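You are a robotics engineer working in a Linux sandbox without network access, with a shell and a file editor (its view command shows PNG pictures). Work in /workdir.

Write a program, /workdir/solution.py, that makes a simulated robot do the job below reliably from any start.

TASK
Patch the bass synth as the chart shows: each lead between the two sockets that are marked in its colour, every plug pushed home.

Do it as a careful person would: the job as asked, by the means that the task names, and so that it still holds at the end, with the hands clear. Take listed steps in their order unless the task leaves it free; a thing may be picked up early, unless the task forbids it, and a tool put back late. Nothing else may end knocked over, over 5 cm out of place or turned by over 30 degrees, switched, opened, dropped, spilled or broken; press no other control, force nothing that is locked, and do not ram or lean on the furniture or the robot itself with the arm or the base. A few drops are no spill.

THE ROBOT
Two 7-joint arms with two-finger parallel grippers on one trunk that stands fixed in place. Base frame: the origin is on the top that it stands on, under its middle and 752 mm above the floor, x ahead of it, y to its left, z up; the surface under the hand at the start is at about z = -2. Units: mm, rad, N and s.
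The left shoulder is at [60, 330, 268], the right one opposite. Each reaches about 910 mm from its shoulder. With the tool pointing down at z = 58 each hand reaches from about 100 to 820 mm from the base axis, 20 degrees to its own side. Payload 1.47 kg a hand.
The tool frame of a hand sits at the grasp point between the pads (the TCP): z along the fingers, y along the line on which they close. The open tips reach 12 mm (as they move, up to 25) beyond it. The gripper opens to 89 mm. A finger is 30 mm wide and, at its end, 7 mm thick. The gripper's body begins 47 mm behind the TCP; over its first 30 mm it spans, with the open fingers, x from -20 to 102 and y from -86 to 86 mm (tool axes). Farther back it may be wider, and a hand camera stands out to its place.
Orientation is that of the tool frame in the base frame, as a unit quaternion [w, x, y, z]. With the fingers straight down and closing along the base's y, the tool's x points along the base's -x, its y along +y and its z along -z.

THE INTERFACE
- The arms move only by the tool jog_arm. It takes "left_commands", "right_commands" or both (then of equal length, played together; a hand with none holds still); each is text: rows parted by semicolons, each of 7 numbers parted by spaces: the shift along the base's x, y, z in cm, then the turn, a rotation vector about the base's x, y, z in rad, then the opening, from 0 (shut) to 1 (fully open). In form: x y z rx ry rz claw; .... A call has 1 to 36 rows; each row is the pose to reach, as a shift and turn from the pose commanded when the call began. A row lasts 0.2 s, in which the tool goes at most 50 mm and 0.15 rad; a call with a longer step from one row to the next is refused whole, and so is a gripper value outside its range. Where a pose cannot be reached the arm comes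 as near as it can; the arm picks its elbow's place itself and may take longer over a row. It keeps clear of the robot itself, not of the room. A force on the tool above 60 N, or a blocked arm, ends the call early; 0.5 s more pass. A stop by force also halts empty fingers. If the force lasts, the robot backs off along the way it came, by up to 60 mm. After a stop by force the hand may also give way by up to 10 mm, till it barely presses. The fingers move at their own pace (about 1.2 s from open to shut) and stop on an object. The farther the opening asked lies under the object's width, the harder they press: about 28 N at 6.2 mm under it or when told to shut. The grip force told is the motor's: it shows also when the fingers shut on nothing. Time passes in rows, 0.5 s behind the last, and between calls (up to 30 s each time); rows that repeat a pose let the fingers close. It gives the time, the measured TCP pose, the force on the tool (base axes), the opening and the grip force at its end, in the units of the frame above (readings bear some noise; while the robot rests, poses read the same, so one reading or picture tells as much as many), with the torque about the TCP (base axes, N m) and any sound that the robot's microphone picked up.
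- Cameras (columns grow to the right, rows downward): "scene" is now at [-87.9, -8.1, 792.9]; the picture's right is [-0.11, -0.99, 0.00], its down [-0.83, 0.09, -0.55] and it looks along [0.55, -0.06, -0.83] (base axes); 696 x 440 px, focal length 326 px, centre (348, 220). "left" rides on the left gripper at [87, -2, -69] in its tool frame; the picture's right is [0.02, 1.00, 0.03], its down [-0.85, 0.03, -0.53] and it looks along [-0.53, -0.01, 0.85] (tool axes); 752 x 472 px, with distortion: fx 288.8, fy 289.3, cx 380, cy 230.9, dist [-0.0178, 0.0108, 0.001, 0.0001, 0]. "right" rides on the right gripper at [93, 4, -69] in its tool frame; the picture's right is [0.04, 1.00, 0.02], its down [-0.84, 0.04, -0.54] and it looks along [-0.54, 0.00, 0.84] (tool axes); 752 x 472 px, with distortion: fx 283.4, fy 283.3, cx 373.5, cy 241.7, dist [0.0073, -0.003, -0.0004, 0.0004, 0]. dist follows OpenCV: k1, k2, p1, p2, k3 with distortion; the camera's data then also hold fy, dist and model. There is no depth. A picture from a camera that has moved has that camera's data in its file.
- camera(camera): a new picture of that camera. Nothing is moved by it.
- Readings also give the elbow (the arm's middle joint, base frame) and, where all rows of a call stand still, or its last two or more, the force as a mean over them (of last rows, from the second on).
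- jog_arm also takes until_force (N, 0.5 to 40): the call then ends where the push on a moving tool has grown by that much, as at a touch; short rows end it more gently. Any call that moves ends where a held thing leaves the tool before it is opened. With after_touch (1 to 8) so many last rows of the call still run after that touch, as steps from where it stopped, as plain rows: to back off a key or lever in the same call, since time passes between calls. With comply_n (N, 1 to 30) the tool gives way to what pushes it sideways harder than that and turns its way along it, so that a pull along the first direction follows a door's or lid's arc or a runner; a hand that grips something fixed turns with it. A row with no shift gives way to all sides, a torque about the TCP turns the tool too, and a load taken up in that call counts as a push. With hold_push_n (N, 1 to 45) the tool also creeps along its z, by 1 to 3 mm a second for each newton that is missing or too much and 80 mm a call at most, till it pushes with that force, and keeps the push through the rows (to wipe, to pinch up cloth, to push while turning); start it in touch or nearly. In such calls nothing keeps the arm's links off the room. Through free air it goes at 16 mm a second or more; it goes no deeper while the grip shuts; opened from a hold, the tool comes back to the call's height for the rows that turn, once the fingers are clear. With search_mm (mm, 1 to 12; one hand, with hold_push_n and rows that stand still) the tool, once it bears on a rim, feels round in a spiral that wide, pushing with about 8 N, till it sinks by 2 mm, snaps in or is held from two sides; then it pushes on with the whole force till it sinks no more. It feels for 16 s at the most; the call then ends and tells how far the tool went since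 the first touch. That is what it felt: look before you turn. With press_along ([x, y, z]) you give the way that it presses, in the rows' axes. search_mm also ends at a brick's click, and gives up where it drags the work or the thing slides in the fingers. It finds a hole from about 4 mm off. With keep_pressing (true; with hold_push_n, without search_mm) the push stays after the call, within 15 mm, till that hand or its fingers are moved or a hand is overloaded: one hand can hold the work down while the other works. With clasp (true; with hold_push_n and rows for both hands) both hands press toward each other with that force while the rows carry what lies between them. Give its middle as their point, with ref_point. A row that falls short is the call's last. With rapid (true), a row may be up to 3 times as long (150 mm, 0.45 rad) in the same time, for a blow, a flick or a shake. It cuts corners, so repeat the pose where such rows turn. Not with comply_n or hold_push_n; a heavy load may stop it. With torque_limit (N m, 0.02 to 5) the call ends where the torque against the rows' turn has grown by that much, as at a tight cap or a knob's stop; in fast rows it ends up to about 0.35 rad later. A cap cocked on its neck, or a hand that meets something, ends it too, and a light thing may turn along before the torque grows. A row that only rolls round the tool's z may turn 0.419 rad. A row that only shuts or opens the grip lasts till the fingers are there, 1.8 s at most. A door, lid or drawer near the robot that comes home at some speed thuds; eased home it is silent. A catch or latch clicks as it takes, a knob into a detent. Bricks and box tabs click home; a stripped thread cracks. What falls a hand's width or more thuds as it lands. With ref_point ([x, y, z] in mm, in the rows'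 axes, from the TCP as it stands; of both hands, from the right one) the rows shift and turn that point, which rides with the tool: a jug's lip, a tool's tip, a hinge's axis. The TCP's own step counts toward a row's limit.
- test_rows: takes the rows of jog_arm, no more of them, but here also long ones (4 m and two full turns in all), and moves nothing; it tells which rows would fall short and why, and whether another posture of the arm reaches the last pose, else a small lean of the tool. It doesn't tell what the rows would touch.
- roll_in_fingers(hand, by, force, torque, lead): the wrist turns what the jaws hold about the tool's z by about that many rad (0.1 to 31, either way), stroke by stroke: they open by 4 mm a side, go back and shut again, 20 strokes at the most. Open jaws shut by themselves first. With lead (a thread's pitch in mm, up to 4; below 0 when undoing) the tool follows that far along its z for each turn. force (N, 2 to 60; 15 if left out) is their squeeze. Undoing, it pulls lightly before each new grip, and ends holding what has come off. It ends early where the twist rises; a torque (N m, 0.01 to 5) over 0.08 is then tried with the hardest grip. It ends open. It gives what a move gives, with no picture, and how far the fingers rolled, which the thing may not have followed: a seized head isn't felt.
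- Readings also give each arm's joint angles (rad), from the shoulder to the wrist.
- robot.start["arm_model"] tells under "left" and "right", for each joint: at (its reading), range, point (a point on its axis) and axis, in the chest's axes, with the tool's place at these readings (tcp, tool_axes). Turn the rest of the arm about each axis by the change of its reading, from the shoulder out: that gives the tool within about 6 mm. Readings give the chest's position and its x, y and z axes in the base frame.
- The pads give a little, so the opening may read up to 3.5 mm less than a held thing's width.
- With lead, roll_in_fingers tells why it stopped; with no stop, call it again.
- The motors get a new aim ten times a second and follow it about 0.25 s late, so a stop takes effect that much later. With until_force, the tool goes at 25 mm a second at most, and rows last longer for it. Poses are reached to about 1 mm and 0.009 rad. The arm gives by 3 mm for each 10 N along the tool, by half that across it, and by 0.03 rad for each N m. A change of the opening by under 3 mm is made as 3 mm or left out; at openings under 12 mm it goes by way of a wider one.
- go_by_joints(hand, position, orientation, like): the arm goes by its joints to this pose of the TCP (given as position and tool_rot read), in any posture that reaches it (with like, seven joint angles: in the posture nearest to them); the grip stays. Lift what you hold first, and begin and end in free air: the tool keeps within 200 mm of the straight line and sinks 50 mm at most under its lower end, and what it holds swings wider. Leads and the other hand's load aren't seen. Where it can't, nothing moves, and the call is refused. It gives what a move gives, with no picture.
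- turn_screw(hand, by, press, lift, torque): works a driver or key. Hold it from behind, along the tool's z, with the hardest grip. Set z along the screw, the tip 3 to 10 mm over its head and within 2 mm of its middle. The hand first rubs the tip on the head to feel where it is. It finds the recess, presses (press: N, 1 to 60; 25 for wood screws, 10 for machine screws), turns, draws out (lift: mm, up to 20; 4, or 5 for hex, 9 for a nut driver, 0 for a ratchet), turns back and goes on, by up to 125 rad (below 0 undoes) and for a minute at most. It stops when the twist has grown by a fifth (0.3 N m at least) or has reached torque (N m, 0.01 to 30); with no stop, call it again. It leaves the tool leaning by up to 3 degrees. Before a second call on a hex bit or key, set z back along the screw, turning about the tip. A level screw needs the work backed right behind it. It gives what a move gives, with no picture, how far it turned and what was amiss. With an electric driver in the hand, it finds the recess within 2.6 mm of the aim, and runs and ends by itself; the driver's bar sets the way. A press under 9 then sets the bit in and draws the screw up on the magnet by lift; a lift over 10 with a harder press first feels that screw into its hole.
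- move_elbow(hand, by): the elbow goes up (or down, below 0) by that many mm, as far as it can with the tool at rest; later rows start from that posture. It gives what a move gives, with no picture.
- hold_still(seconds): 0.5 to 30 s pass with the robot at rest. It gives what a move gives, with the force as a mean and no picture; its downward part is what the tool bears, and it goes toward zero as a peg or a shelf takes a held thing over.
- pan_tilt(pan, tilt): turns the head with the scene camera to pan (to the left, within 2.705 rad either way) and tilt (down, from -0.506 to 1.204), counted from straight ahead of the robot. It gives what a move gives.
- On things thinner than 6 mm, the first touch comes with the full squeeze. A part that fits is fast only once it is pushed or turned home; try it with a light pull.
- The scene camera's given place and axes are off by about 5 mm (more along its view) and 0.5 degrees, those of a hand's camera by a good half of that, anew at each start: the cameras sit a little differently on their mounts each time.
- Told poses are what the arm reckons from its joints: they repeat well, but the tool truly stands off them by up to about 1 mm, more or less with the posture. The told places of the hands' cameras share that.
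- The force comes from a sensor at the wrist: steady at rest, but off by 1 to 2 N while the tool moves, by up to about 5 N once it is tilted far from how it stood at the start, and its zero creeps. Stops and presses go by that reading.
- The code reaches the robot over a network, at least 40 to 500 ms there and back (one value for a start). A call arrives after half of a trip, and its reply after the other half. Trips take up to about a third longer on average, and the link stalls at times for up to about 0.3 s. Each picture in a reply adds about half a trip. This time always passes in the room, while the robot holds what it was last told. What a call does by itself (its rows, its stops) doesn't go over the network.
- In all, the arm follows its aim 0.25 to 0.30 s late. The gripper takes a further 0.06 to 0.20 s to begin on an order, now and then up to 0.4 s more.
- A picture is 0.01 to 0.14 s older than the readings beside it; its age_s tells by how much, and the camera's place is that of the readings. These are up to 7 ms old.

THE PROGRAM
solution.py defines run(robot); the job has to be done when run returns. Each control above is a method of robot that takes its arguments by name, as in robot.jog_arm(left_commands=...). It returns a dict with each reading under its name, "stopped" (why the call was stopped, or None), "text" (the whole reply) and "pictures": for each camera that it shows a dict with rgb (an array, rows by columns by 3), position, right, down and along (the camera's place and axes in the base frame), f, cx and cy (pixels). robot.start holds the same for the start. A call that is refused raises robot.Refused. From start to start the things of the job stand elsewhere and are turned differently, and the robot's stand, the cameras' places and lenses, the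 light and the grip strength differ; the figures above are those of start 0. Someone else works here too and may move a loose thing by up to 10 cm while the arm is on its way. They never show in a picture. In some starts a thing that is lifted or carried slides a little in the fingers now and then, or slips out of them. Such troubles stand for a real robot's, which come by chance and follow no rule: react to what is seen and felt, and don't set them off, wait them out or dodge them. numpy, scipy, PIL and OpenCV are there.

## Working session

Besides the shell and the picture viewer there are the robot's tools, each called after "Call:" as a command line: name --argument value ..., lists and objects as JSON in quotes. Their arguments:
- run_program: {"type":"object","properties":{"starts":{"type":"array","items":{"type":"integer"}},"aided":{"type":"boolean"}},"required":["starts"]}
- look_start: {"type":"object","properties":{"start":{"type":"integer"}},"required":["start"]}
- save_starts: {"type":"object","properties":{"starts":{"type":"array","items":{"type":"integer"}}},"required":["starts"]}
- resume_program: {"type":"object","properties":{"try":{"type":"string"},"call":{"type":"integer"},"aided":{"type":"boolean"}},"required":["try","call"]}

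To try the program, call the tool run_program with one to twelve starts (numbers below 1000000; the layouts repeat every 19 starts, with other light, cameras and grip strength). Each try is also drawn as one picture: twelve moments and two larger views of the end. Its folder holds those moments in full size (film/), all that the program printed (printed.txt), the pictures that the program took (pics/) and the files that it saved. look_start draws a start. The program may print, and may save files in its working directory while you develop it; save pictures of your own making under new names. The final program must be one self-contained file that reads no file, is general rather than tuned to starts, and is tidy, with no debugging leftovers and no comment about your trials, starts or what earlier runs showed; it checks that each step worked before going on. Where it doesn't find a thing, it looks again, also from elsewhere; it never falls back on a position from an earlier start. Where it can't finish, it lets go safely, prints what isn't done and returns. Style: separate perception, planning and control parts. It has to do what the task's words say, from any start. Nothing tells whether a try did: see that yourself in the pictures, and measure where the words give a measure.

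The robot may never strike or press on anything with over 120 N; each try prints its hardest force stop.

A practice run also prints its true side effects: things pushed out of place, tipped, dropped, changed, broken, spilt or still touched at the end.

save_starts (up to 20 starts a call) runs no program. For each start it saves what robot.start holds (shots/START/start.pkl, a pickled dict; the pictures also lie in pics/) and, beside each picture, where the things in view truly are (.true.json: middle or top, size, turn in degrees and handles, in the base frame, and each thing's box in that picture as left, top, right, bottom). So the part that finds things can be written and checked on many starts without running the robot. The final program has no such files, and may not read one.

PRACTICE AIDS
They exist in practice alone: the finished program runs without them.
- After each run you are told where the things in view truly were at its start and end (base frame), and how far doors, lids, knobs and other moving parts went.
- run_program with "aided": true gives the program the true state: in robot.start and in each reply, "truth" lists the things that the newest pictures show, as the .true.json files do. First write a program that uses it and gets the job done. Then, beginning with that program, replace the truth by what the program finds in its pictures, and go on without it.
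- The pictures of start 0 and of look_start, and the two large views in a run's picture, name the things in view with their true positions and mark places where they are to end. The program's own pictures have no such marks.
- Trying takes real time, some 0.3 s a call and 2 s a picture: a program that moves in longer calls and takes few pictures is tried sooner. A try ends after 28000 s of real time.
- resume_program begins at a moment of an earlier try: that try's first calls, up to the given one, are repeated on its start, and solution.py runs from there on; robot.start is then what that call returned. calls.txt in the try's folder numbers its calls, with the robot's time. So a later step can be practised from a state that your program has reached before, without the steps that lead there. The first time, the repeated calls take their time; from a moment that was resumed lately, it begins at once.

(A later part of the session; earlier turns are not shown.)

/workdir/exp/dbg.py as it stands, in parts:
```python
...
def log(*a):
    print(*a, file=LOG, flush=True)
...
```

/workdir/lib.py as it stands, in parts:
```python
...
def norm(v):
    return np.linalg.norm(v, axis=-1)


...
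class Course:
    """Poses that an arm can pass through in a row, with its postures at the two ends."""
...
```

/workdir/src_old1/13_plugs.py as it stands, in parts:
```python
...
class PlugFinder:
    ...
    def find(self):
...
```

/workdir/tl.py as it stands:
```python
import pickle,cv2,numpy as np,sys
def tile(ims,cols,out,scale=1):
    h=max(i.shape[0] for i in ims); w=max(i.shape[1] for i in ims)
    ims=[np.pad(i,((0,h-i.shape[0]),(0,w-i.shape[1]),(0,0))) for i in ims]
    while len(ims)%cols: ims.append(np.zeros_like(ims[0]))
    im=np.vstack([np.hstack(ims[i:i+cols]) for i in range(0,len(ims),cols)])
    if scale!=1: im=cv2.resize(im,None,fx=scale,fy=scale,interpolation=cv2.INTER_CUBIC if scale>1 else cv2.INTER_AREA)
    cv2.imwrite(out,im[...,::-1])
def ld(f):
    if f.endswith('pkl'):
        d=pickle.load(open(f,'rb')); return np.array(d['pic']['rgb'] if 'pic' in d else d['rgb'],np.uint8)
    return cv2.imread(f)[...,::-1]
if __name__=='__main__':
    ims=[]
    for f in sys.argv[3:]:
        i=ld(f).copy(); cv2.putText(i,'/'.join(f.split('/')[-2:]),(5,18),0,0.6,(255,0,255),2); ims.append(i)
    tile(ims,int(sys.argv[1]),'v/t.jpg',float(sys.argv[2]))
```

```bash
cd /workdir && sed -n '/=====/,$p' runs/015_start0/log.txt | cut -c1-210 | head -190
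```

```text
===== yellow
#28 60.8 l swing<travel<park [320.7, 479.3, 340.0] F [0.0, 0.0, 0.1] w 88.7 q [-0.5 -0.6  0.   2.3  0.   1.5  1.6] dq 0.01  
   > travel = Course(cost -1.6 None q [-0.5 -0.6  0.   2.3  0.   1.5  1.6] z [ 0.  0. -1.])
#29 61.8 r grip<find_loose_plug [319.9, -480.0, 339.8] F [0.0, 0.2, -0.2] w 88.7   
#30 64.9 r swing<travel<find_loose_plug [399.5, -397.8, 241.2] F [-0.3, 0.0, 0.0] w 88.7 q [-0.2 -0.7 -0.   2.7  0.1  0.8 -0.3] dq 0.01  
   > travel = Course(cost 0.0 None q [-0.2 -0.7  0.   2.7  0.1  0.8 -0.3] z [ 0.3  0.  -0.9])
   pic v0031_find_loose_plug 64.9
#32 66.9 r swing<travel<find_loose_plug [383.2, -307.7, 252.1] F [-0.2, -0.1, -0.5] w 88.7 q [ 0.1 -0.7  0.   2.6 -0.   1.   0.1] dq 0.00  
   > travel = Course(cost 0.5 None q [ 0.1 -0.7  0.   2.6 -0.   1.   0.1] z [ 0.2  0.  -1. ])
   pic v0033_find_loose_plug 66.9
   > locate = [Synth([528.4 -67.9  59.6] -1.9) 0.96]
   > lying = [Plug([ 486.8 -276.9    4.9] [-0.79, 0.61, 0.0] q0.95) Plug([ 462.7 -311.     4.9] [-0.8, 0.6, 0.0] q0.95)]
#34 69.7 r grip<pick_up [383.4, -308.1, 252.1] F [-0.2, -0.4, -0.2] w 56.0   
#35 73.7 r swing<travel<pick_up [498.6, -286.2, 168.0] F [0.2, 0.0, 0.1] w 56.0 q [-0.3  0.7  0.2  1.4  0.4  2.  -2.6] dq 0.05  
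   > travel = Course(cost 0.5 Grasp(Plug([ 486.8 -276.9    4.9] [-0.79, 0.61, 0.0] q0.95) lean 60 roll 0) q [-0.3  0.7  0.2  1.4  0.4  2.  -2.6] z [-0.7  0.5 -0.5])
#36 78.6 r pick_up [498.7, -285.9, 68.6] F [0.0, -0.2, 0.1] w 56.0  {'until_force': 4} 
   pic v0037_pick_up 78.6
   > again = Plug([ 487.  -276.9    4.9] [-0.79, 0.61, 0.0] q0.99)
#38 80.7 r grip<pick_up [498.8, -286.0, 68.8] F [0.3, -0.3, -0.1] w 28.1   
#39 82.3 r pick_up [499.5, -286.4, 38.9] F [0.0, -0.2, 0.1] w 28.1   
#40 86.1 r pick_up [499.1, -286.1, 23.7] F [0.4, -0.2, 0.4] w 28.1  {'until_force': 3} ['stopped in row 15 (right hand): FORCE']
#41 87.1 r pick_up [498.8, -286.2, 24.6] F [0.3, -0.2, 0.0] w 28.1   
#42 88.7 r grip<close_on<pick_up [498.7, -286.2, 24.5] F [0.0, -0.2, -0.1] w 13.9   
#43 95.3 r pick_up [498.8, -285.4, 168.0] F [-0.1, -0.6, -0.5] w 13.9  {'until_force': 4} 
#44 103.5 r glide<travel<hand_over [499.3, -286.1, 606.1] F [-0.1, -0.1, -0.9] w 13.9 q [-0.4 -0.2  0.   1.4  0.8  1.7 -1.2]   
   > travel = Course(cost 0.1 None q [-0.1 -0.2 -0.1  1.4  0.7  1.7 -1.1] z [ 0.4  0.6 -0.7])
#45 109.8 r hand_over [593.7, -41.4, 606.4] F [-0.4, -0.2, -0.4] w 13.9   
#46 110.8 l grip<hand_over [320.6, 479.4, 339.9] F [0.1, 0.1, -0.2] w 88.7   
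#47 116.0 l swing<travel<hand_over [479.2, -65.9, 287.8] F [0.1, -0.2, 0.0] w 88.7 q [ 0.8  0.1  0.1  1.9 -0.6  0.8 -2. ] dq 0.02  
   > travel = Course(cost 0.0 178.07 q [ 0.8  0.1  0.   1.9 -0.6  0.8 -2. ] z [ 0.5 -0.  -0.8])
   pic v0048_hand_over 116.0
#49 117.8 l hand_over [476.4, -146.3, 288.1] F [0.1, 0.1, -0.1] w 88.7   
   pic v0050_hand_over 117.8
   > hanging [ 555.8 -108.7  208.5] = Plug([ 514.9 -109.7  238.7] [-0.33, 0.02, -0.94] q0.43)
   !! next_step no yellow plug hangs under the hand
   pic v0051_rise 117.8
   pic v0052_rise 117.8
#53 120.7 r wait<rise<rise [593.9, -41.7, 606.0] F [0.0, -0.1, -0.5] w 13.9  {'seconds': 0.5} 
#54 122.0 r wait<rise<rise [593.9, -41.7, 606.0] F [-0.2, -0.2, -0.6] w 13.9  {'seconds': 0.5} 
#55 123.9 l swing<travel<park [398.6, 167.0, 313.7] F [0.2, 0.0, -0.2] w 88.7 q [ 0.5 -0.4  0.1  2.2 -0.3  1.3 -1.4] dq 0.00  
#56 126.1 l swing<travel<park [320.4, 480.1, 339.7] F [0.1, 0.0, -0.3] w 88.7 q [-0.5 -0.6 -0.   2.3 -0.   1.5 -1.6] dq 0.03  
   > travel = Course(cost -1.6 None q [-0.5 -0.6  0.   2.3  0.   1.5 -1.6] z [ 0.  0. -1.])
#57 128.6 r glide<travel<hand_over [594.1, -41.4, 605.8] F [-0.2, -0.2, -0.6] w 13.9 q [ 0.   0.2  0.4  1.   0.4  1.3 -0.6]   
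   > travel = Course(cost 0.0 None q [ 0.3  0.2 -0.   1.   0.5  1.3 -0.7] z [ 0.4  0.6 -0.7])
#58 129.7 r hand_over [594.0, -41.3, 606.6] F [-0.4, -0.1, -0.6] w 13.9   
#59 130.6 l grip<hand_over [320.5, 480.1, 339.6] F [0.1, -0.1, -0.1] w 88.7   
#60 134.1 l swing<travel<hand_over [479.4, -65.2, 287.7] F [0.2, 0.0, -0.2] w 88.7 q [ 0.7  0.1  0.2  1.9 -0.6  0.8 -2. ] dq 0.17  
   > travel = Course(cost 0.0 178.07 q [ 0.8  0.1  0.   1.9 -0.6  0.8 -2. ] z [ 0.5 -0.  -0.8])
   pic v0061_hand_over 134.1
#62 136.2 l hand_over [476.6, -146.5, 287.8] F [0.0, 0.0, -0.3] w 88.7   
   pic v0063_hand_over 136.2
   > hanging [ 555.8 -108.7  208.5] = Plug([ 568.7 -103.2  210.3] [-0.1, 0.04, -0.99] q0.93)
#64 138.2 l catch<hand_over [516.5, -101.5, 226.3] F [0.2, 0.0, 0.2] w 49.9   
#65 141.6 l catch<hand_over [557.5, -104.0, 225.9] F [0.0, -0.1, -0.1] w 49.9   
   pic v0066_catch 141.6
   > shifted [-0.2  0.6] q0.95
#67 144.0 l grip<close_on<catch [557.1, -104.2, 225.7] F [0.0, 0.1, 0.0] w 13.9   
#68 151.2 r glide<travel<plug_in [581.6, -287.1, 321.4] F [-0.1, 0.2, -0.4] w 13.9 q [-0.3 -0.1  0.2  2.   0.9  1.1 -1.6]   
   > travel = Course(cost -2.4 None q [-0.2 -0.1  0.   2.1  0.9  1.  -1.6] z [ 0.4  0.6 -0.7])
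#69 153.7 l glide<travel<stand [544.6, -108.6, 222.5] F [0.1, -0.2, 0.0] w 13.9 q [ 0.7  0.4  0.2  1.7 -0.7  0.8 -1.9]   
   > travel = Course(cost 0.0 178.07 q [ 0.8  0.4  0.   1.7 -0.6  0.7 -2. ] z [ 0.5 -0.  -0.9])
   pic v0070_stand 153.7
   > shifted [ 0.2 -0.1] q0.92
   > locate = [Synth([528.3 -66.7  59.6] -1.9) 0.97]
#71 159.2 l stand<plug_in [541.9, -106.6, 125.5] F [0.2, -0.1, 0.1] w 13.9  {'until_force': 4} 
   pic v0072_stand 159.2
#73 162.6 l stand<plug_in [543.0, -107.2, 109.2] F [-2.1, 0.6, 0.2] w 13.9  {'until_force': 3} 
#74 165.9 l stand<plug_in [542.3, -106.9, 100.2] F [-0.2, -0.1, 0.0] w 13.9  {'hold_push_n': 10, 'search_mm': 5} ['the left tool went since the first touch: [-0.7, 0.2, -5.6]', 'stopped in row 3 (left hand): it
#75 167.3 l grip<let_go<stand [542.2, -106.9, 100.1] F [0.0, 0.0, -0.1] w 22.3   
#76 174.5 l back_out<plug_in [448.4, -104.4, 221.3] F [0.0, 0.0, -0.2] w 22.3  {'until_force': 4} 
#77 177.1 l swing<travel<park [319.5, 480.3, 340.2] F [0.0, -0.2, -0.1] w 22.3 q [-0.5 -0.6 -0.   2.3 -0.   1.5 -1.6] dq 0.04  
   > travel = Course(cost -1.6 None q [-0.5 -0.6  0.   2.3  0.   1.5 -1.6] z [ 0.  0. -1.])
#78 182.9 r glide<travel<stand [533.3, -185.9, 222.7] F [0.2, -0.1, -0.5] w 13.9 q [-0.1 -0.2  0.4  2.4 -0.3  0.4 -2.5]   
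   > travel = Course(cost 0.0 178.07 q [ 0.3 -0.2  0.   2.4 -0.4  0.4 -2.4] z [ 0.5 -0.  -0.9])
   pic v0079_stand 182.9
   > shifted [-0.3 -0.3] q0.81
   > locate = [Synth([528.9 -66.7  59.6] -1.9) 0.95]
#80 188.2 r stand<plug_in [534.2, -186.2, 127.2] F [0.0, 0.2, -0.3] w 13.9  {'until_force': 4} 
   pic v0081_stand 188.2
#82 191.9 r stand<plug_in [533.7, -186.7, 109.4] F [0.2, -0.1, -0.3] w 13.9  {'until_force': 3} 
#83 195.5 r stand<plug_in [533.4, -186.7, 100.3] F [-0.2, -0.1, 0.1] w 13.9  {'hold_push_n': 10, 'search_mm': 5} ['the right tool went since the first touch: [-0.4, -0.1, -7.0]', 'stopped in row 3 (right hand):
#84 196.9 r grip<let_go<stand [533.5, -186.6, 100.3] F [0.1, 0.2, -0.3] w 21.5   
#85 198.4 r push_home<plug_in [543.8, -186.4, 104.0] F [0.0, 0.2, -0.7] w 21.5   
   pic v0086_push_home 198.4
   > shifted [ 3.5 -0.6] q1.00
   > gap_under  [1 0] = 12.51
#87 200.5 r grip<close_on<push_home [544.0, -186.7, 104.3] F [0.0, 0.3, -0.4] w 13.9   
#88 201.8 r push_home<plug_in [544.0, -186.6, 104.3] F [-4.4, -1.1, 8.6] w 13.9   
#89 203.0 r push_home<plug_in [544.0, -186.5, 103.5] F [-6.8, -2.9, 15.5] w 13.9   
#90 204.2 r push_home<plug_in [543.8, -186.5, 102.4] F [-4.5, -2.5, 18.5] w 13.9   
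#91 205.4 r push_home<plug_in [543.6, -186.6, 98.6] F [-2.9, -0.9, 16.3] w 13.9   
#92 206.7 r push_home<plug_in [543.3, -186.8, 96.2] F [-1.3, -0.7, 16.2] w 13.9   
#93 207.9 r push_home<plug_in [543.5, -187.0, 93.8] F [-0.9, 0.3, 15.7] w 13.9   ['heard: snap']
#94 209.1 r push_home<plug_in [543.3, -186.8, 92.3] F [-3.5, -0.3, 20.6] w 13.9   
#95 210.3 r push_home<plug_in [543.1, -186.8, 92.2] F [-4.9, -1.4, 26.5] w 13.9   
#96 211.9 r push_home<plug_in [543.1, -186.9, 92.2] F [0.0, 0.2, 0.1] w 13.9   
#97 213.4 r grip<let_go<push_home [543.1, -186.9, 92.2] F [-0.2, -0.2, -0.1] w 21.5   
   pic v0098_push_home 213.4
   > shifted [-8.2 -0.1] q1.00
   > gap_under  [1 0] = 0.79
#99 220.9 r back_out<plug_in [474.1, -184.5, 225.7] F [0.1, 0.2, -0.3] w 21.5  {'until_force': 4} 
#100 222.9 r grip<reach_round [474.1, -184.5, 225.3] F [0.0, 0.2, -0.4] w 88.7   
#101 224.8 r swing<travel<reach_round [482.7, -105.1, 227.1] F [-0.2, 0.0, -0.4] w 88.7 q [ 0.5 -0.2  0.   2.3 -0.3  0.7 -2.4] dq 0.01  
   > travel = Course(cost 0.3 178.07 q [ 0.5 -0.2  0.   2.3 -0.3  0.7 -2.4] z [ 0.3 -0.  -0.9])
   pic v0102_reach_round 224.8
   > locate = [Synth([528.7 -67.   59.6] -1.9) 0.94]
   > shifted [ 5.9 -0.8] q0.93
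   > gap_under  [1 2] = 14.87
#103 227.3 r grip<reach_round [482.6, -105.1, 227.0] F [-0.3, 0.2, -0.4] w 23.2   
#104 233.3 r reach_round [526.8, -106.4, 104.6] F [-0.1, 0.3, -0.5] w 23.2  {'until_force': 5} 
#105 235.5 r reach_round [546.3, -108.1, 105.2] F [-0.2, 0.1, -0.2] w 23.2  {'until_force': 6} 
#106 236.5 r push_home [547.6, -106.9, 105.5] F [-0.2, 0.1, -0.3] w 23.2   
   pic v0107_push_home 236.5
   > shifted [ 5.2 -0.8] q1.00
   > gap_under  [1 2] = 14.17
#108 238.0 r push_home [547.3, -106.9, 107.2] F [-0.1, 0.0, -0.7] w 23.2   
#109 239.6 r grip<close_on<push_home [547.4, -106.8, 107.2] F [0.0, 0.2, -0.7] w 13.9   
#110 240.8 r push_home<after [547.4, -106.7, 106.6] F [-3.5, -1.9, 7.2] w 13.9   
#111 241.9 r push_home<after [547.5, -106.9, 105.9] F [-4.5, -3.3, 11.3] w 13.9   
#112 243.1 r push_home<after [547.2, -107.1, 104.8] F [-4.7, -3.7, 16.0] w 13.9   
#113 244.3 r push_home<after [547.2, -107.2, 104.3] F [-3.5, -2.7, 18.2] w 13.9   
#114 245.5 r push_home<after [546.8, -107.3, 100.6] F [-1.1, -0.8, 16.0] w 13.9   
#115 246.7 r push_home<after [546.8, -107.4, 97.8] F [-0.8, -0.7, 16.0] w 13.9   
#116 247.9 r push_home<after [546.8, -107.4, 94.7] F [-0.9, -0.5, 16.0] w 13.9   ['heard: snap']
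#117 249.1 r push_home<after [546.6, -107.4, 94.0] F [-3.2, -1.5, 21.0] w 13.9   
#118 250.3 r push_home<after [546.5, -107.5, 93.9] F [-3.8, -1.6, 25.2] w 13.9   
#119 251.6 r push_home<after [546.4, -107.4, 93.9] F [-4.6, -2.9, 29.6] w 13.9   
#120 253.2 r push_home<after [546.1, -107.5, 93.8] F [1.8, -0.4, 1.5] w 13.9   
#121 254.4 r grip<let_go<push_home [545.2, -107.5, 93.7] F [-0.2, 0.4, -0.4] w 22.3   
   pic v0122_push_home 254.4
   > shifted [-8.3  0.1] q1.00
   > gap_under  [1 2] = 0.69
#123 261.9 r back_out [475.9, -105.9, 227.0] F [0.0, 0.1, -0.6] w 22.3  {'until_force': 4} 
#124 263.9 r grip<after [476.2, -106.1, 227.1] F [-0.1, 0.1, -0.5] w 88.7   
#125 266.0 r swing<travel<after [523.1, -65.8, 346.1] F [-0.1, -0.1, -0.6] w 88.7 q [ 0.5  0.2  0.   1.5 -0.   1.5 -2.4] dq 0.04  
   > travel = Course(cost 0.5 None q [ 0.5  0.2  0.   1.5 -0.   1.5 -2.4] z [ 0.  0. -1.])
   pic v0126_after 266.0
===== red
#127 267.6 r grip<find_loose_plug [523.2, -66.0, 346.0] F [0.1, 0.1, -0.4] w 88.7   
#128 270.7 r swing<travel<find_loose_plug [486.0, -510.0, 241.4] F [-0.2, -0.1, -0.6] w 88.7 q [-0.5 -0.2 -0.   2.4  0.2  0.7 -0.6] dq 0.00  
   > travel = Course(cost 0.0 None q [-0.5 -0.2  0.   2.4  0.2  0.7 -0.6] z [ 0.3  0.  -0.9])
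   pic v0129_find_loose_plug 270.7
#130 272.6 r swing<travel<find_loose_plug [426.4, -420.0, 241.5] F [-0.2, -0.3, -0.5] w 88.7 q [-0.3 -0.6 -0.   2.6  0.1  0.7 -0.4] dq 0.01  
   > travel = Course(cost 0.0 None q [-0.3 -0.6  0.   2.6  0.1  0.7 -0.4] z [ 0.3  0.  -0.9])
   pic v0131_find_loose_plug 272.6
   > locate = [Synth([528.9 -67.7  59.6] -1.9) 0.94]
   > lying = [Plug([ 474.8 -541.7    4.9] [-0.84, -0.55, 0.0] q0.93) Plug([ 452.1 -507.7    4.9] [-0.84, -0.55, 0.0] q0.93)]
#132 275.3 r grip<pick_up [426.4, -419.9, 241.5] F [-0.3, 0.0, -0.4] w 56.0   
#133 279.6 r swing<travel<pick_up [487.4, -533.0, 167.5] F [-0.1, 0.3, -0.3] w 56.0 q [-0.1  0.7 -0.   1.4 -0.6  1.9  2.5] dq 0.01  
   > travel = Course(cost 0.1 Grasp(Plug([ 474.8 -541.7    4.9] [-0.84, -0.55, 0.0] q0.93) lean 60 roll 0) q [-0.1  0.7 -0.   1.4 -0.6  1.9  2.5] z [-0.7 -0.5 -0.5])
#134 284.3 r pick_up [487.3, -533.5, 68.9] F [-0.1, 0.1, -0.1] w 56.0  {'until_force': 4} 
   pic v0135_pick_up 284.3
   > again = Plug([ 474.9 -541.7    4.9] [-0.83, -0.56, 0.0] q0.99)
#136 286.2 r grip<pick_up [487.3, -533.5, 69.1] F [-0.1, 0.1, -0.4] w 28.1   
#137 287.8 r pick_up [487.6, -533.2, 38.8] F [0.3, 0.3, -0.4] w 28.1   
#138 291.8 r pick_up [488.0, -533.4, 23.6] F [-0.1, 0.0, 0.3] w 28.1  {'until_force': 3} ['stopped in row 16 (right hand): FORCE']
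#139 292.8 r pick_up [488.1, -533.1, 24.6] F [-0.1, -0.1, -0.2] w 28.1   
#140 294.4 r grip<close_on<pick_up [488.1, -533.1, 24.5] F [0.2, 0.0, -0.5] w 13.9   
#141 300.9 r pick_up [487.2, -533.4, 167.8] F [0.0, 0.0, -0.7] w 13.9  {'until_force': 4} 
#142 309.2 r glide<travel<hand_over [523.5, -423.2, 500.6] F [-0.1, 0.2, -1.1] w 13.9 q [-0.8  0.1  0.3  1.2  0.5  1.9 -0.7]   
#143 311.8 r glide<travel<hand_over [500.0, -400.5, 606.3] F [0.2, -0.2, -1.2] w 13.9 q [-0.9  0.   0.3  1.1  0.8  1.9 -1.3]   
   > travel = Course(cost 0.6 None q [-0.3  0.  -0.3  1.1  0.9  1.9 -1.3] z [ 0.4  0.6 -0.7])
#144 319.8 r hand_over [534.0, -48.5, 606.3] F [-0.1, 0.2, -1.0] w 13.9   
#145 321.6 r hand_over [538.2, 0.8, 606.2] F [0.0, 0.0, -1.2] w 13.9   
#146 323.6 l grip<hand_over [320.0, 480.1, 340.0] F [-0.2, 0.0, 0.0] w 88.7   
#147 327.0 l swing<travel<hand_over [424.2, -22.7, 287.7] F [-0.1, 0.3, 0.2] w 88.7 q [ 0.8 -0.1  0.1  2.2 -0.6  0.8 -1.9] dq 0.02  
   > travel = Course(cost 0.0 178.13 q [ 0.9 -0.1  0.   2.2 -0.6  0.8 -1.9] z [ 0.5 -0.  -0.8])
   pic v0148_hand_over 327.0
#149 329.0 l hand_over [419.8, -105.0, 287.9] F [-0.1, 0.2, 0.2] w 88.7   
   pic v0150_hand_over 329.0
   > hanging [500.1 -66.7 208.5] = Plug([509.7 -41.6 210.5] [-0.04, 0.04, -1.0] q0.97)
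#151 332.0 l catch<hand_over [457.2, -41.4, 224.9] F [0.0, 0.1, 0.1] w 49.9   
#152 334.4 l catch<hand_over [497.2, -41.9, 225.6] F [-0.2, 0.1, 0.0] w 49.9   
   pic v0153_catch 334.4
   > shifted [0.6 0.7] q1.00
#154 336.8 l grip<close_on<catch [497.2, -41.8, 226.4] F [-0.2, 0.2, 0.1] w 13.9   
#155 344.0 r glide<travel<plug_in [524.7, -244.8, 320.8] F [-0.1, 0.0, -0.5] w 13.9 q [-0.8 -0.3  0.6  2.2  1.1  1.1 -1.7]   
   > travel = Course(cost -2.4 None q [-0.1 -0.3  0.   2.3  0.9  1.  -1.6] z [ 0.4  0.6 -0.7])
#156 346.6 l glide<travel<stand [484.2, -66.5, 224.1] F [-0.2, 0.2, 0.1] w 13.9 q [ 0.8  0.2  0.1  2.  -0.7  0.7 -1.9]   
   > travel = Course(cost 0.0 178.13 q [ 0.8  0.2  0.   2.  -0.7  0.7 -1.9] z [ 0.5 -0.  -0.8])
   pic v0157_stand 346.6
   > shifted [ 0.  -0.4] q0.95
   > locate = [Synth([528.5 -66.6  59.6] -1.9) 0.95]
#158 351.9 l stand<plug_in [483.3, -65.4, 126.6] F [-0.3, 0.1, 0.3] w 13.9  {'until_force': 4} 
   pic v0159_stand 351.9
#160 355.4 l stand<plug_in [483.7, -65.6, 115.1] F [0.1, 0.2, 0.1] w 13.9  {'until_force': 3} ['stopped in row 11 (left hand): FORCE']
#161 359.7 l stand<plug_in [483.1, -65.2, 101.3] F [-0.1, -0.1, 0.7] w 13.9  {'hold_push_n': 10, 'search_mm': 5} ['the left tool went since the first touch: [-0.4, 0.4, -6.8]', 'stopped in row 3 (left hand): it
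#162 361.1 l grip<let_go<stand [483.1, -65.2, 101.2] F [-0.2, 0.0, 0.1] w 21.5   
#163 368.2 l back_out<plug_in [388.1, -62.8, 221.8] F [-0.3, 0.1, 0.1] w 21.5  {'until_force': 4} 
#164 371.0 l swing<travel<park [319.6, 479.4, 339.9] F [-0.3, 0.0, 0.1] w 21.5 q [-0.5 -0.6 -0.   2.3 -0.   1.5 -1.6] dq 0.04  
```

```bash
cd /workdir && cat > lg.py <<'E'
import sys,re,numpy as np
# condensed: setbacks, synth moves, large forces
for d in sys.argv[1:]:
    print('##',d); last=None; n='0'
    for l in open(d+'/log.txt'):
        l=l.rstrip()
        m=re.match(r'#(\d+) ([\d.]+)?',l)
        if m: n=m.group(1)
        if l.startswith('====='): print(l,n)
        elif '!! next_step' in l or '!! step' in l: print('  ',n,l.strip().replace('next_step ',''))
        elif '> locate' in l:
            v=np.array([float(x) for x in re.findall(r'-?\d+\.\d*',l)])
            if last is None or np.linalg.norm(v[:2]-last[:2])>4 or abs(v[3]-last[3])>1.5: print('  ',n,'synth',v.tolist())
            last=v
        elif m and ' F [' in l and 'push_home' not in l:
            f=np.array(eval(re.search(r' F (\[.*?\])',l).group(1)))
            if np.linalg.norm(f)>5 or 'heard' in l or 'left the' in l: print('  ',l[:60],f,l[l.find("['"):][:80] if "['" in l else '')
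E
python3 lg.py runs/015_start0 runs/015_start5 | cut -c1-170
```

```text
## runs/015_start0
===== yellow 26
   32 synth [528.4, -67.9, 59.6, -1.9, 0.96]
   49 !! no yellow plug hangs under the hand
===== red 125
===== green 210
   #250 559.5 l swing<travel<park [388.9, 178.1, 231.5] F [-0.3 [-0.3  0.1  0. ] ['heard: thud']
   #257 597.7 r stand<plug_in [542.5, -27.5, 55.4] F [-0.2, 1.7 [-0.2  1.7  7.4] ['the right tool went since the first touch: [4.8, -1.8, -2.3]']
   262 !! the fingers did not close on the green plug alone
   268 synth [522.4, -56.0, 59.6, 2.2, 0.08]
   276 !! the fingers did not close on the green plug alone
   290 !! the fingers did not close on the green plug alone
   304 !! the fingers did not close on the green plug alone
   318 !! the fingers did not close on the green plug alone
===== orange 324
   330 synth [530.1, -61.7, 59.6, -8.5, 0.15]
   341 !! the fingers did not close on the orange plug alone
   360 !! the fingers did not close on the orange plug alone
   379 !! the fingers did not close on the orange plug alone
   398 !! the fingers did not close on the orange plug alone
   434 synth [529.6, -84.5, 59.6, -1.9, 0.1]
   #439 1033.4 r stand<plug_in [493.7, -24.7, 56.5] F [2.5, 3.4 [2.5 3.4 6.7] ['the right tool went since the first touch: [3.8, -5.3, -0.7]']
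   #442 1044.9 r swing<travel<park [319.2, -480.2, 339.6] F [0. [ 0.3  0.5 -0.2] ['heard: thud']
   444 synth [526.0, -66.7, 59.6, 3.2, 0.01]
   #449 1084.0 l stand<plug_in [544.4, 17.9, 53.5] F [-0.6, 1.5 [-0.6  1.5  7. ] ['the left tool went since the first touch: [6.4, 3.4, -2.9]']
   454 !! the fingers did not close on the orange plug alone
===== blue 460
   465 synth [529.6, -58.1, 59.6, 3.6, 0.03]
   470 synth [528.4, -66.5, 59.6, -1.9, 0.0]
   475 synth [464.3, 99.0, 59.6, -0.1, 0.76]
   479 !! something is in the way above the plug
   487 synth [465.0, 218.3, 59.6, 0.1, 0.97]
   543 !! no plug shows that a hand can take
   597 synth [470.9, 217.8, 59.6, 2.3, 0.3]
   600 synth [465.1, 217.2, 59.6, -0.0, 0.0]
   600 !! no plug shows that a hand can take
   609 synth [470.3, 219.5, 59.6, 2.5, 0.85]
   655 !! no plug shows that a hand can take
   706 synth [453.5, 205.6, 59.6, 3.1, 0.08]
   706 !! no plug shows that a hand can take
===== purple 713
   718 synth [470.5, 219.5, 59.6, 2.6, 0.91]
   766 !! the purple plug sticks in its socket
   #778 1634.2 l pull_out [432.1, 136.9, 102.7] F [-3.3, 1.9, 4 [-3.3  1.9  4.5] ['stopped in row 3 (left hand): FORCE']
   779 !! the purple plug sticks in its socket
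   #791 1661.0 l pull_out [432.2, 137.2, 102.5] F [-3.2, 1.3, 4 [-3.2  1.3  4.4] ['stopped in row 3 (left hand): FORCE']
   792 !! the purple plug sticks in its socket
   804 !! the fingers did not close on the purple plug alone
   816 !! the fingers did not close on the purple plug alone
## runs/015_start5
===== yellow 26
   32 synth [548.3, -30.6, 63.2, 2.0, 0.96]
===== red 122
   #161 343.8 l swing<travel<park [404.7, 224.1, 223.0] F [0.8, [ 0.8 -0.8  0.2] ['heard: thud']
   163 synth [516.9, 28.7, 63.2, 5.4, 0.95]
   163 !! the synth has moved
   178 !! the fingers did not close on the red plug alone
   193 !! the fingers did not close on the red plug alone
   207 !! the fingers did not close on the red plug alone
   221 !! the fingers did not close on the red plug alone
===== green 227
   251 !! no green plug hangs under the hand
   264 !! no green plug hangs under the hand
   277 !! no green plug hangs under the hand
   290 !! no green plug hangs under the hand
   303 !! no green plug hangs under the hand
===== orange 316
   331 !! the orange plug is not where it was seen
===== blue 453
   476 !! no blue plug hangs under the hand
   494 !! the fingers did not close on the blue plug alone
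   506 !! no blue plug hangs under the hand
   518 !! no blue plug hangs under the hand
   530 !! no blue plug hangs under the hand
===== purple 543
```

```bash
cd /workdir && cat > seg.sh <<'E'
# seg.sh dir from to
awk -v a=$2 -v b=$3 '/^#[0-9]+/{n=substr($1,2)+0} n>=a && n<=b' $1/log.txt | grep -v '> travel = Course(cost [-0-9.]* None' | sed -e 's/ q \[[^]]*\]//' -e "s/'//g" -e 's/ dq [0-9.]*//' -e 's/<travel//' | cut -c1-${4:-170}
E
sh seg.sh runs/015_start0 236 251; sh seg.sh runs/015_start5 152 163; python3 tl.py 2 1 runs/015_start0/v0211_after.pkl runs/015_start0/v02{43,45,52}_stand.pkl; ls runs/015_start0 | grep 'v02[1-5]'
```

```text
#237 526.1 l catch<hand_over [457.1, -94.9, 227.8] F [-0.5, 0.2, 0.2] w 49.6   
#238 528.5 l catch<hand_over [493.5, -80.0, 228.3] F [-0.5, 0.1, 0.2] w 49.6   
   pic v0239_catch 528.5
   > shifted [1.2 0.8] q0.99
#240 530.9 l grip<close_on<catch [493.4, -80.0, 228.3] F [-0.5, 0.1, 0.3] w 13.9   
#241 538.1 r glide<plug_in [523.6, -285.0, 321.2] F [0.3, 1.4, -0.2] w 13.6   
#242 540.8 l glide<stand [483.7, -112.9, 224.6] F [-0.3, 0.0, 0.6] w 13.9   
   > travel = Course(cost 0.5 202.16 z [ 0.5  0.2 -0.8])
   pic v0243_stand 540.8
   > shifted [-0.7 -1. ] q0.96
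   > locate = [Synth([528.4 -66.5  59.6] -1.9) 0.95]
#244 546.1 l stand<plug_in [484.0, -111.1, 126.7] F [-0.2, 0.2, 0.2] w 13.9  {until_force: 4} 
   pic v0245_stand 546.1
#246 549.2 l stand<plug_in [484.4, -112.2, 118.2] F [0.3, 0.3, 0.6] w 13.9  {until_force: 3} [stopped in row 9 (left hand): FORCE]
#247 553.5 l stand<plug_in [484.4, -112.1, 101.0] F [0.3, 0.1, 0.5] w 13.9  {hold_push_n: 10, search_mm: 5} [the left tool went since the first touch: [-0.3, 0.2, -17.0],
#248 554.8 l grip<let_go<stand [484.4, -112.2, 101.0] F [-0.4, -0.2, 0.5] w 21.5   
#249 557.5 l back_out<plug_in [459.2, -123.1, 122.2] F [0.7, -1.2, -0.3] w 21.5  {until_force: 4} [stopped in row 2 (left hand): FORCE]
#250 559.5 l swing<park [388.9, 178.1, 231.5] F [-0.3, 0.1, 0.0] w 21.5  [heard: thud]
#251 561.6 l swing<park [319.3, 479.5, 341.0] F [-0.4, 0.1, 0.1] w 21.5  
#152 325.1 r glide<plug_in [541.8, -219.8, 331.0] F [-0.6, 3.9, 2.0] w 14.5   
#153 327.6 l glide<stand [504.8, -33.3, 227.4] F [0.4, -0.5, 0.6] w 14.5   
   > travel = Course(cost 0.0 182.05 z [ 0.5  0.  -0.8])
   pic v0154_stand 327.6
   > shifted [ 0.  -0.1] q0.99
   > locate = [Synth([549.6 -29.8  63.2] 2.0) 0.93]
#155 332.6 l stand<plug_in [506.9, -30.8, 132.4] F [0.5, -0.1, 0.5] w 14.5  {until_force: 4} 
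   pic v0156_stand 332.6
#157 335.8 l stand<plug_in [506.0, -31.7, 115.2] F [2.6, 0.5, 0.6] w 14.5  {until_force: 3} 
#158 338.9 l stand<plug_in [507.3, -31.6, 102.1] F [1.9, -0.2, 0.6] w 14.5  {hold_push_n: 10, search_mm: 5} [the left tool went since the first touch: [0.9, 0.1, -8.2], s
#159 340.2 l grip<let_go<stand [507.3, -31.7, 103.1] F [0.6, -0.3, 0.2] w 22.3   
#160 341.9 l back_out<plug_in [490.5, -33.1, 107.4] F [1.8, -1.6, -0.8] w 22.3  {until_force: 4} [stopped in row 2 (left hand): FORCE]
#161 343.8 l swing<park [404.7, 224.1, 223.0] F [0.8, -0.8, 0.2] w 22.3  [heard: thud]
#162 345.7 l swing<park [319.8, 480.3, 340.4] F [-0.2, 0.1, 0.4] w 22.3  
#163 351.9 r glide<stand [503.5, -156.4, 225.9] F [0.1, 0.1, 0.5] w 14.7   
   > travel = Course(cost 0.0 182.05 z [ 0.6  0.  -0.8])
   pic v0164_stand 351.9
   > shifted [ 9.5 -3. ] q0.07
   > locate = [Synth([516.9  28.7  63.2] 5.4) 0.95]
   !! next_step the synth has moved
   pic v0165_rise 351.9
v0211_after.pkl
v0214_find_loose_plug.pkl
v0216_find_loose_plug.pkl
v0220_pick_up.pkl
v0234_hand_over.pkl
v0236_hand_over.pkl
v0239_catch.pkl
v0243_stand.pkl
v0245_stand.pkl
v0253_stand.pkl
v0255_stand.pklTraceback (most recent call last):
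  File "/workdir/tl.py", line 16, in <module>
    i=ld(f).copy(); cv2.putText(i,'/'.join(f.split('/')[-2:]),(5,18),0,0.6,(255,0,255),2); ims.append(i)
      ~~^^^
  File "/workdir/tl.py", line 11, in ld
    d=pickle.load(open(f,'rb')); return np.array(d['pic']['rgb'] if 'pic' in d else d['rgb'],np.uint8)
                  ~~~~^^^^^^^^
FileNotFoundError: [Errno 2] No such file or directory: 'runs/015_start0/v0252_stand.pkl'
```

View /workdir/v/t.jpg

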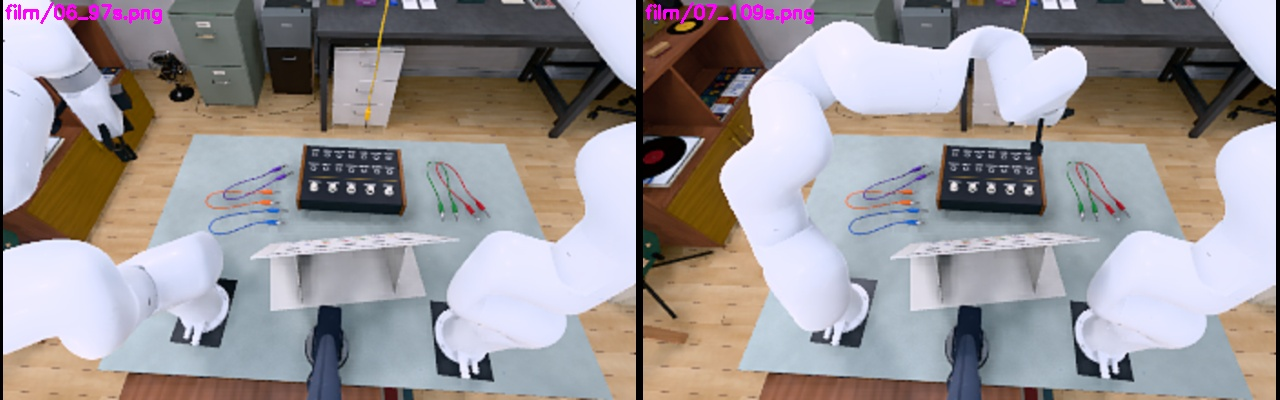

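```bash
cd /workdir && python3 tl.py 2 1 runs/015_start0/v0211_after.pkl runs/015_start0/v02{43,45}_stand.pkl runs/015_start5/v0123_after.pkl runs/015_start5/v01{54,56}_stand.pkl
```

```text
(no output)
```

View /workdir/v/t.jpg

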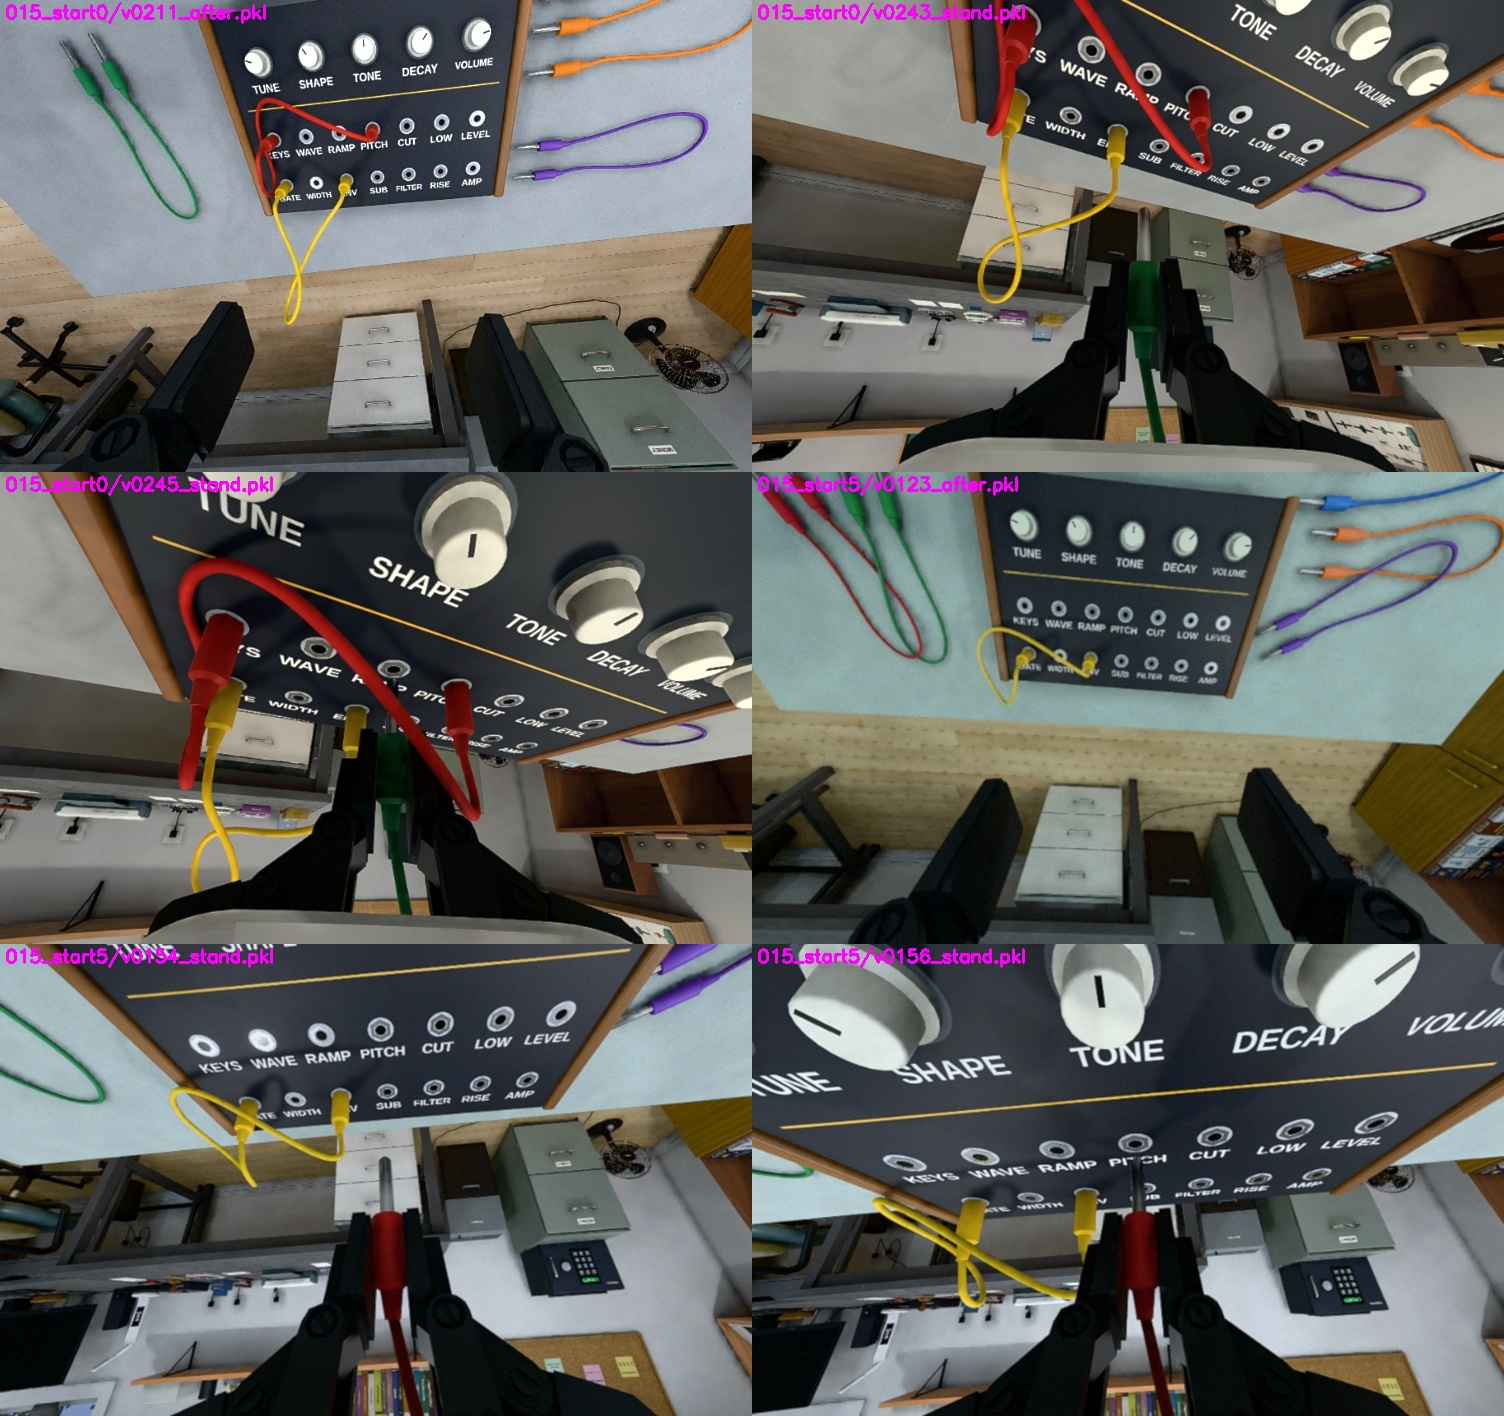

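```bash
cd /workdir && for s in 2 7 8 11; do python3 lg.py runs/015_start$s | cut -c1-150 | uniq -f1 -c | cut -c6- | head -24; done
```

```text
 1 ## runs/015_start2
 1 ===== yellow 26
 1    31 synth [577.1, 59.1, 54.2, 3.9, 0.96]
 1    #64 126.8 l swing<travel<park [593.8, 207.6, 213.0] F [5.3,  [5.3 7.7 7.7] ['heard: thud, thud', 'stopped (right hand): the held thing left the too
 1    #65 128.7 l swing<travel<park [319.7, 480.2, 340.0] F [0.3,  [ 0.3  0.1 -0.6] ['heard: thud, thud, thud, thud']
 1    71 synth [600.2, 164.9, 54.2, 32.7, 0.88]
 1    71 !! the synth has moved
 4    84 !! the fingers did not close on the yellow plug alone
 1 ===== red 126
 2    178 !! the red plug sticks in its socket
 3    210 !! no red plug hangs under the hand
 1 ===== green 247
 1    #285 615.0 l stand<plug_in [592.6, 107.8, 103.6] F [2.4, 2.8 [2.4 2.8 6.9] ['the left tool went since the first touch: [4.4, -3.9, -6.1]']
 1    286 !! the green plug did not find its hole
 4    338 !! the fingers did not close on the green plug alone
 1 ===== orange 386
 1 ===== blue 497
 1    #532 1104.3 r stand<plug_in [524.5, 216.0, 103.8] F [-1.1, 2 [-1.1  2.1  4.9] ['the right tool went since the first touch: [3.4, 4.8, -6.5]', 'stop
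 1    533 !! the blue plug did not find its hole
 4    583 !! the fingers did not close on the blue plug alone
 1 ===== purple 631
 5    691 !! no plug shows that a hand can take
 1 ## runs/015_start7
 1 ===== yellow 26
 1    33 synth [550.5, -130.3, 63.3, -4.3, 0.87]
 1 ===== red 115
 1    #154 314.4 l swing<travel<park [468.3, 46.3, 213.4] F [3.5,  [3.5 0.7 4.5] ['stops so far: 1, the hardest at 74 N', 'stopped (right hand): the forc
 1    #155 316.8 l swing<travel<park [319.9, 480.0, 340.1] F [0.1, [ 0.1  0.2 -0.2] ['heard: thud', 'stops so far: 1, the hardest at 74 N']
 1    156 synth [511.9, -61.6, 63.3, 3.5, 0.94]
 1    156 !! the synth has moved
 2    163 !! something is in the way above the socket
 2    188 !! the fingers did not close on the red plug alone
 1 ===== green 206
 1    236 !! the fingers did not close on the green plug alone
 3    254 !! the left arm found no way
 1    #274 557.5 l swing<travel<park [521.4, 144.6, 286.3] F [2.2, [2.2 8.8 8.3] ['heard: thud, thud', 'stops so far: 1, the hardest at 74 N', 'stopped (
 1    277 !! the green lead slipped out of the fingers
 1 ===== orange 282
 5    358 !! the orange plug sticks in its socket
 1 ===== blue 416
 3    458 !! the blue plug did not find its hole
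 2    501 !! no blue plug hangs under the hand
 1 ===== purple 527
 1    533 synth [501.5, -58.6, 63.3, 6.7, 0.94]
 1    #573 1273.5 l stand<plug_in [523.0, -136.7, 118.1] F [0.7, 2 [0.7 2.2 6.7] ['the left tool went since the first touch: [6.5, 2.9, -6.2]', 'stops so
 1    574 !! the purple plug did not find its hole
 1 ## runs/015_start8
 1 ===== yellow 25
 1    30 synth [490.1, 147.3, 58.9, -8.2, 0.95]
 1    #59 140.4 l glide<travel<stand [510.7, 127.7, 206.7] F [-0.3 [-0.3 -5.5  1. ] 
 1    #60 145.2 l glide<travel<stand [504.6, 116.9, 220.9] F [1.1, [ 1.1 -8.4  2.4] 
 1    62 !! something is in the way above the socket
 1    #68 154.5 r glide<travel<plug_in [532.3, -66.8, 308.8] F [-1 [-1.1  7.  -2.7] 
 1    #69 157.0 l glide<travel<stand [504.5, 117.9, 220.2] F [1.1, [ 1.1 -8.6  2.5] 
 1    71 !! something is in the way above the socket
 1    #77 166.4 r glide<travel<plug_in [532.5, -67.2, 308.5] F [-1 [-1.2  6.6 -2.6] 
 1    #78 168.9 l glide<travel<stand [504.4, 118.2, 219.9] F [0.9, [ 0.9 -7.8  1.8] 
 1    80 !! something is in the way above the socket
 1    #91 198.0 l swing<travel<park [319.5, 480.2, 340.3] F [-0.7, [-0.7  0.   0.7] ['heard: thud']
 2    97 !! no yellow plug hangs under the hand
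 1 ===== red 122
 1    #168 412.1 r stand<plug_in [424.4, 41.8, 88.3] F [1.4, 1.0,  [1.4 1.  0.9] ['the right tool went since the first touch: [-0.1, 0.7, -9.0]', 'heard:
 5    220 !! the red plug is not home yet
 1 ===== green 387
 1    409 !! no green plug hangs under the hand
 1    #435 840.3 l stand<plug_in [441.3, 112.9, 128.8] F [-0.2, -0 [ -0.2  -0.2 -19.4] ['stops so far: 5']
 1    435 !! the green plug did not find its hole
 1    #439 846.5 l rise<rise<after [441.0, 113.2, 207.8] F [0.6, - [  0.6  -0.1 -19.5] ['stops so far: 5']
 1    #442 852.8 l glide<travel<stand [442.4, 110.8, 221.7] F [0.1 [  0.1  -0.3 -20.1] ['stops so far: 5']
 1    442 synth [485.6, 150.5, 58.9, -5.1, 0.04]
 1 ## runs/015_start11
 1 ===== yellow 26
 1    33 synth [474.3, -166.6, 50.5, -9.9, 0.87]
 1    #63 147.0 l glide<travel<stand [468.5, -209.3, 198.2] F [0.4 [ 0.4 -8.1  1.5] 
 1    #64 151.8 l glide<travel<stand [479.2, -215.5, 219.4] F [1.7 [  1.7 -31.3   6.9] 
 1    66 !! something is in the way above the socket
 1    #71 160.2 r glide<travel<plug_in [517.5, -364.1, 292.7] F [- [-1.9 21.3 -5.8] 
 1    #72 162.8 l glide<travel<stand [479.3, -215.5, 219.2] F [1.9 [  1.9 -32.1   7.3] 
 1    74 !! something is in the way above the socket
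 1    #79 171.2 r glide<travel<plug_in [518.2, -365.5, 293.1] F [- [-1.9 20.4 -5.4] 
 1    #80 173.7 l glide<travel<stand [479.8, -214.7, 219.8] F [2.3 [  2.3 -32.    7. ] 
 3    82 !! something is in the way above the socket
 1 ===== red 137
 1    161 !! no red plug hangs under the hand
 2    191 !! the red plug did not find its hole
 1 ===== green 263
 3    300 !! the green plug did not find its hole
 1    #333 775.4 l glide<travel<set_down [389.3, -232.1, 216.4] F  [ -2.4 -34.9   1.8] ['stops so far: 2']
 1    #334 777.0 l set_down<plug_in [388.0, -235.1, 210.2] F [-1.1 [-1.1 -5.1 -0.8] ['stops so far: 2', 'stopped in row 1 (left hand): FORCE']
 1    344 !! no green plug hangs under the hand
 1    378 !! something is in the way above the socket
 1 ===== orange 389
 1 ===== blue 483
 1    528 !! the blue plug did not find its hole
```

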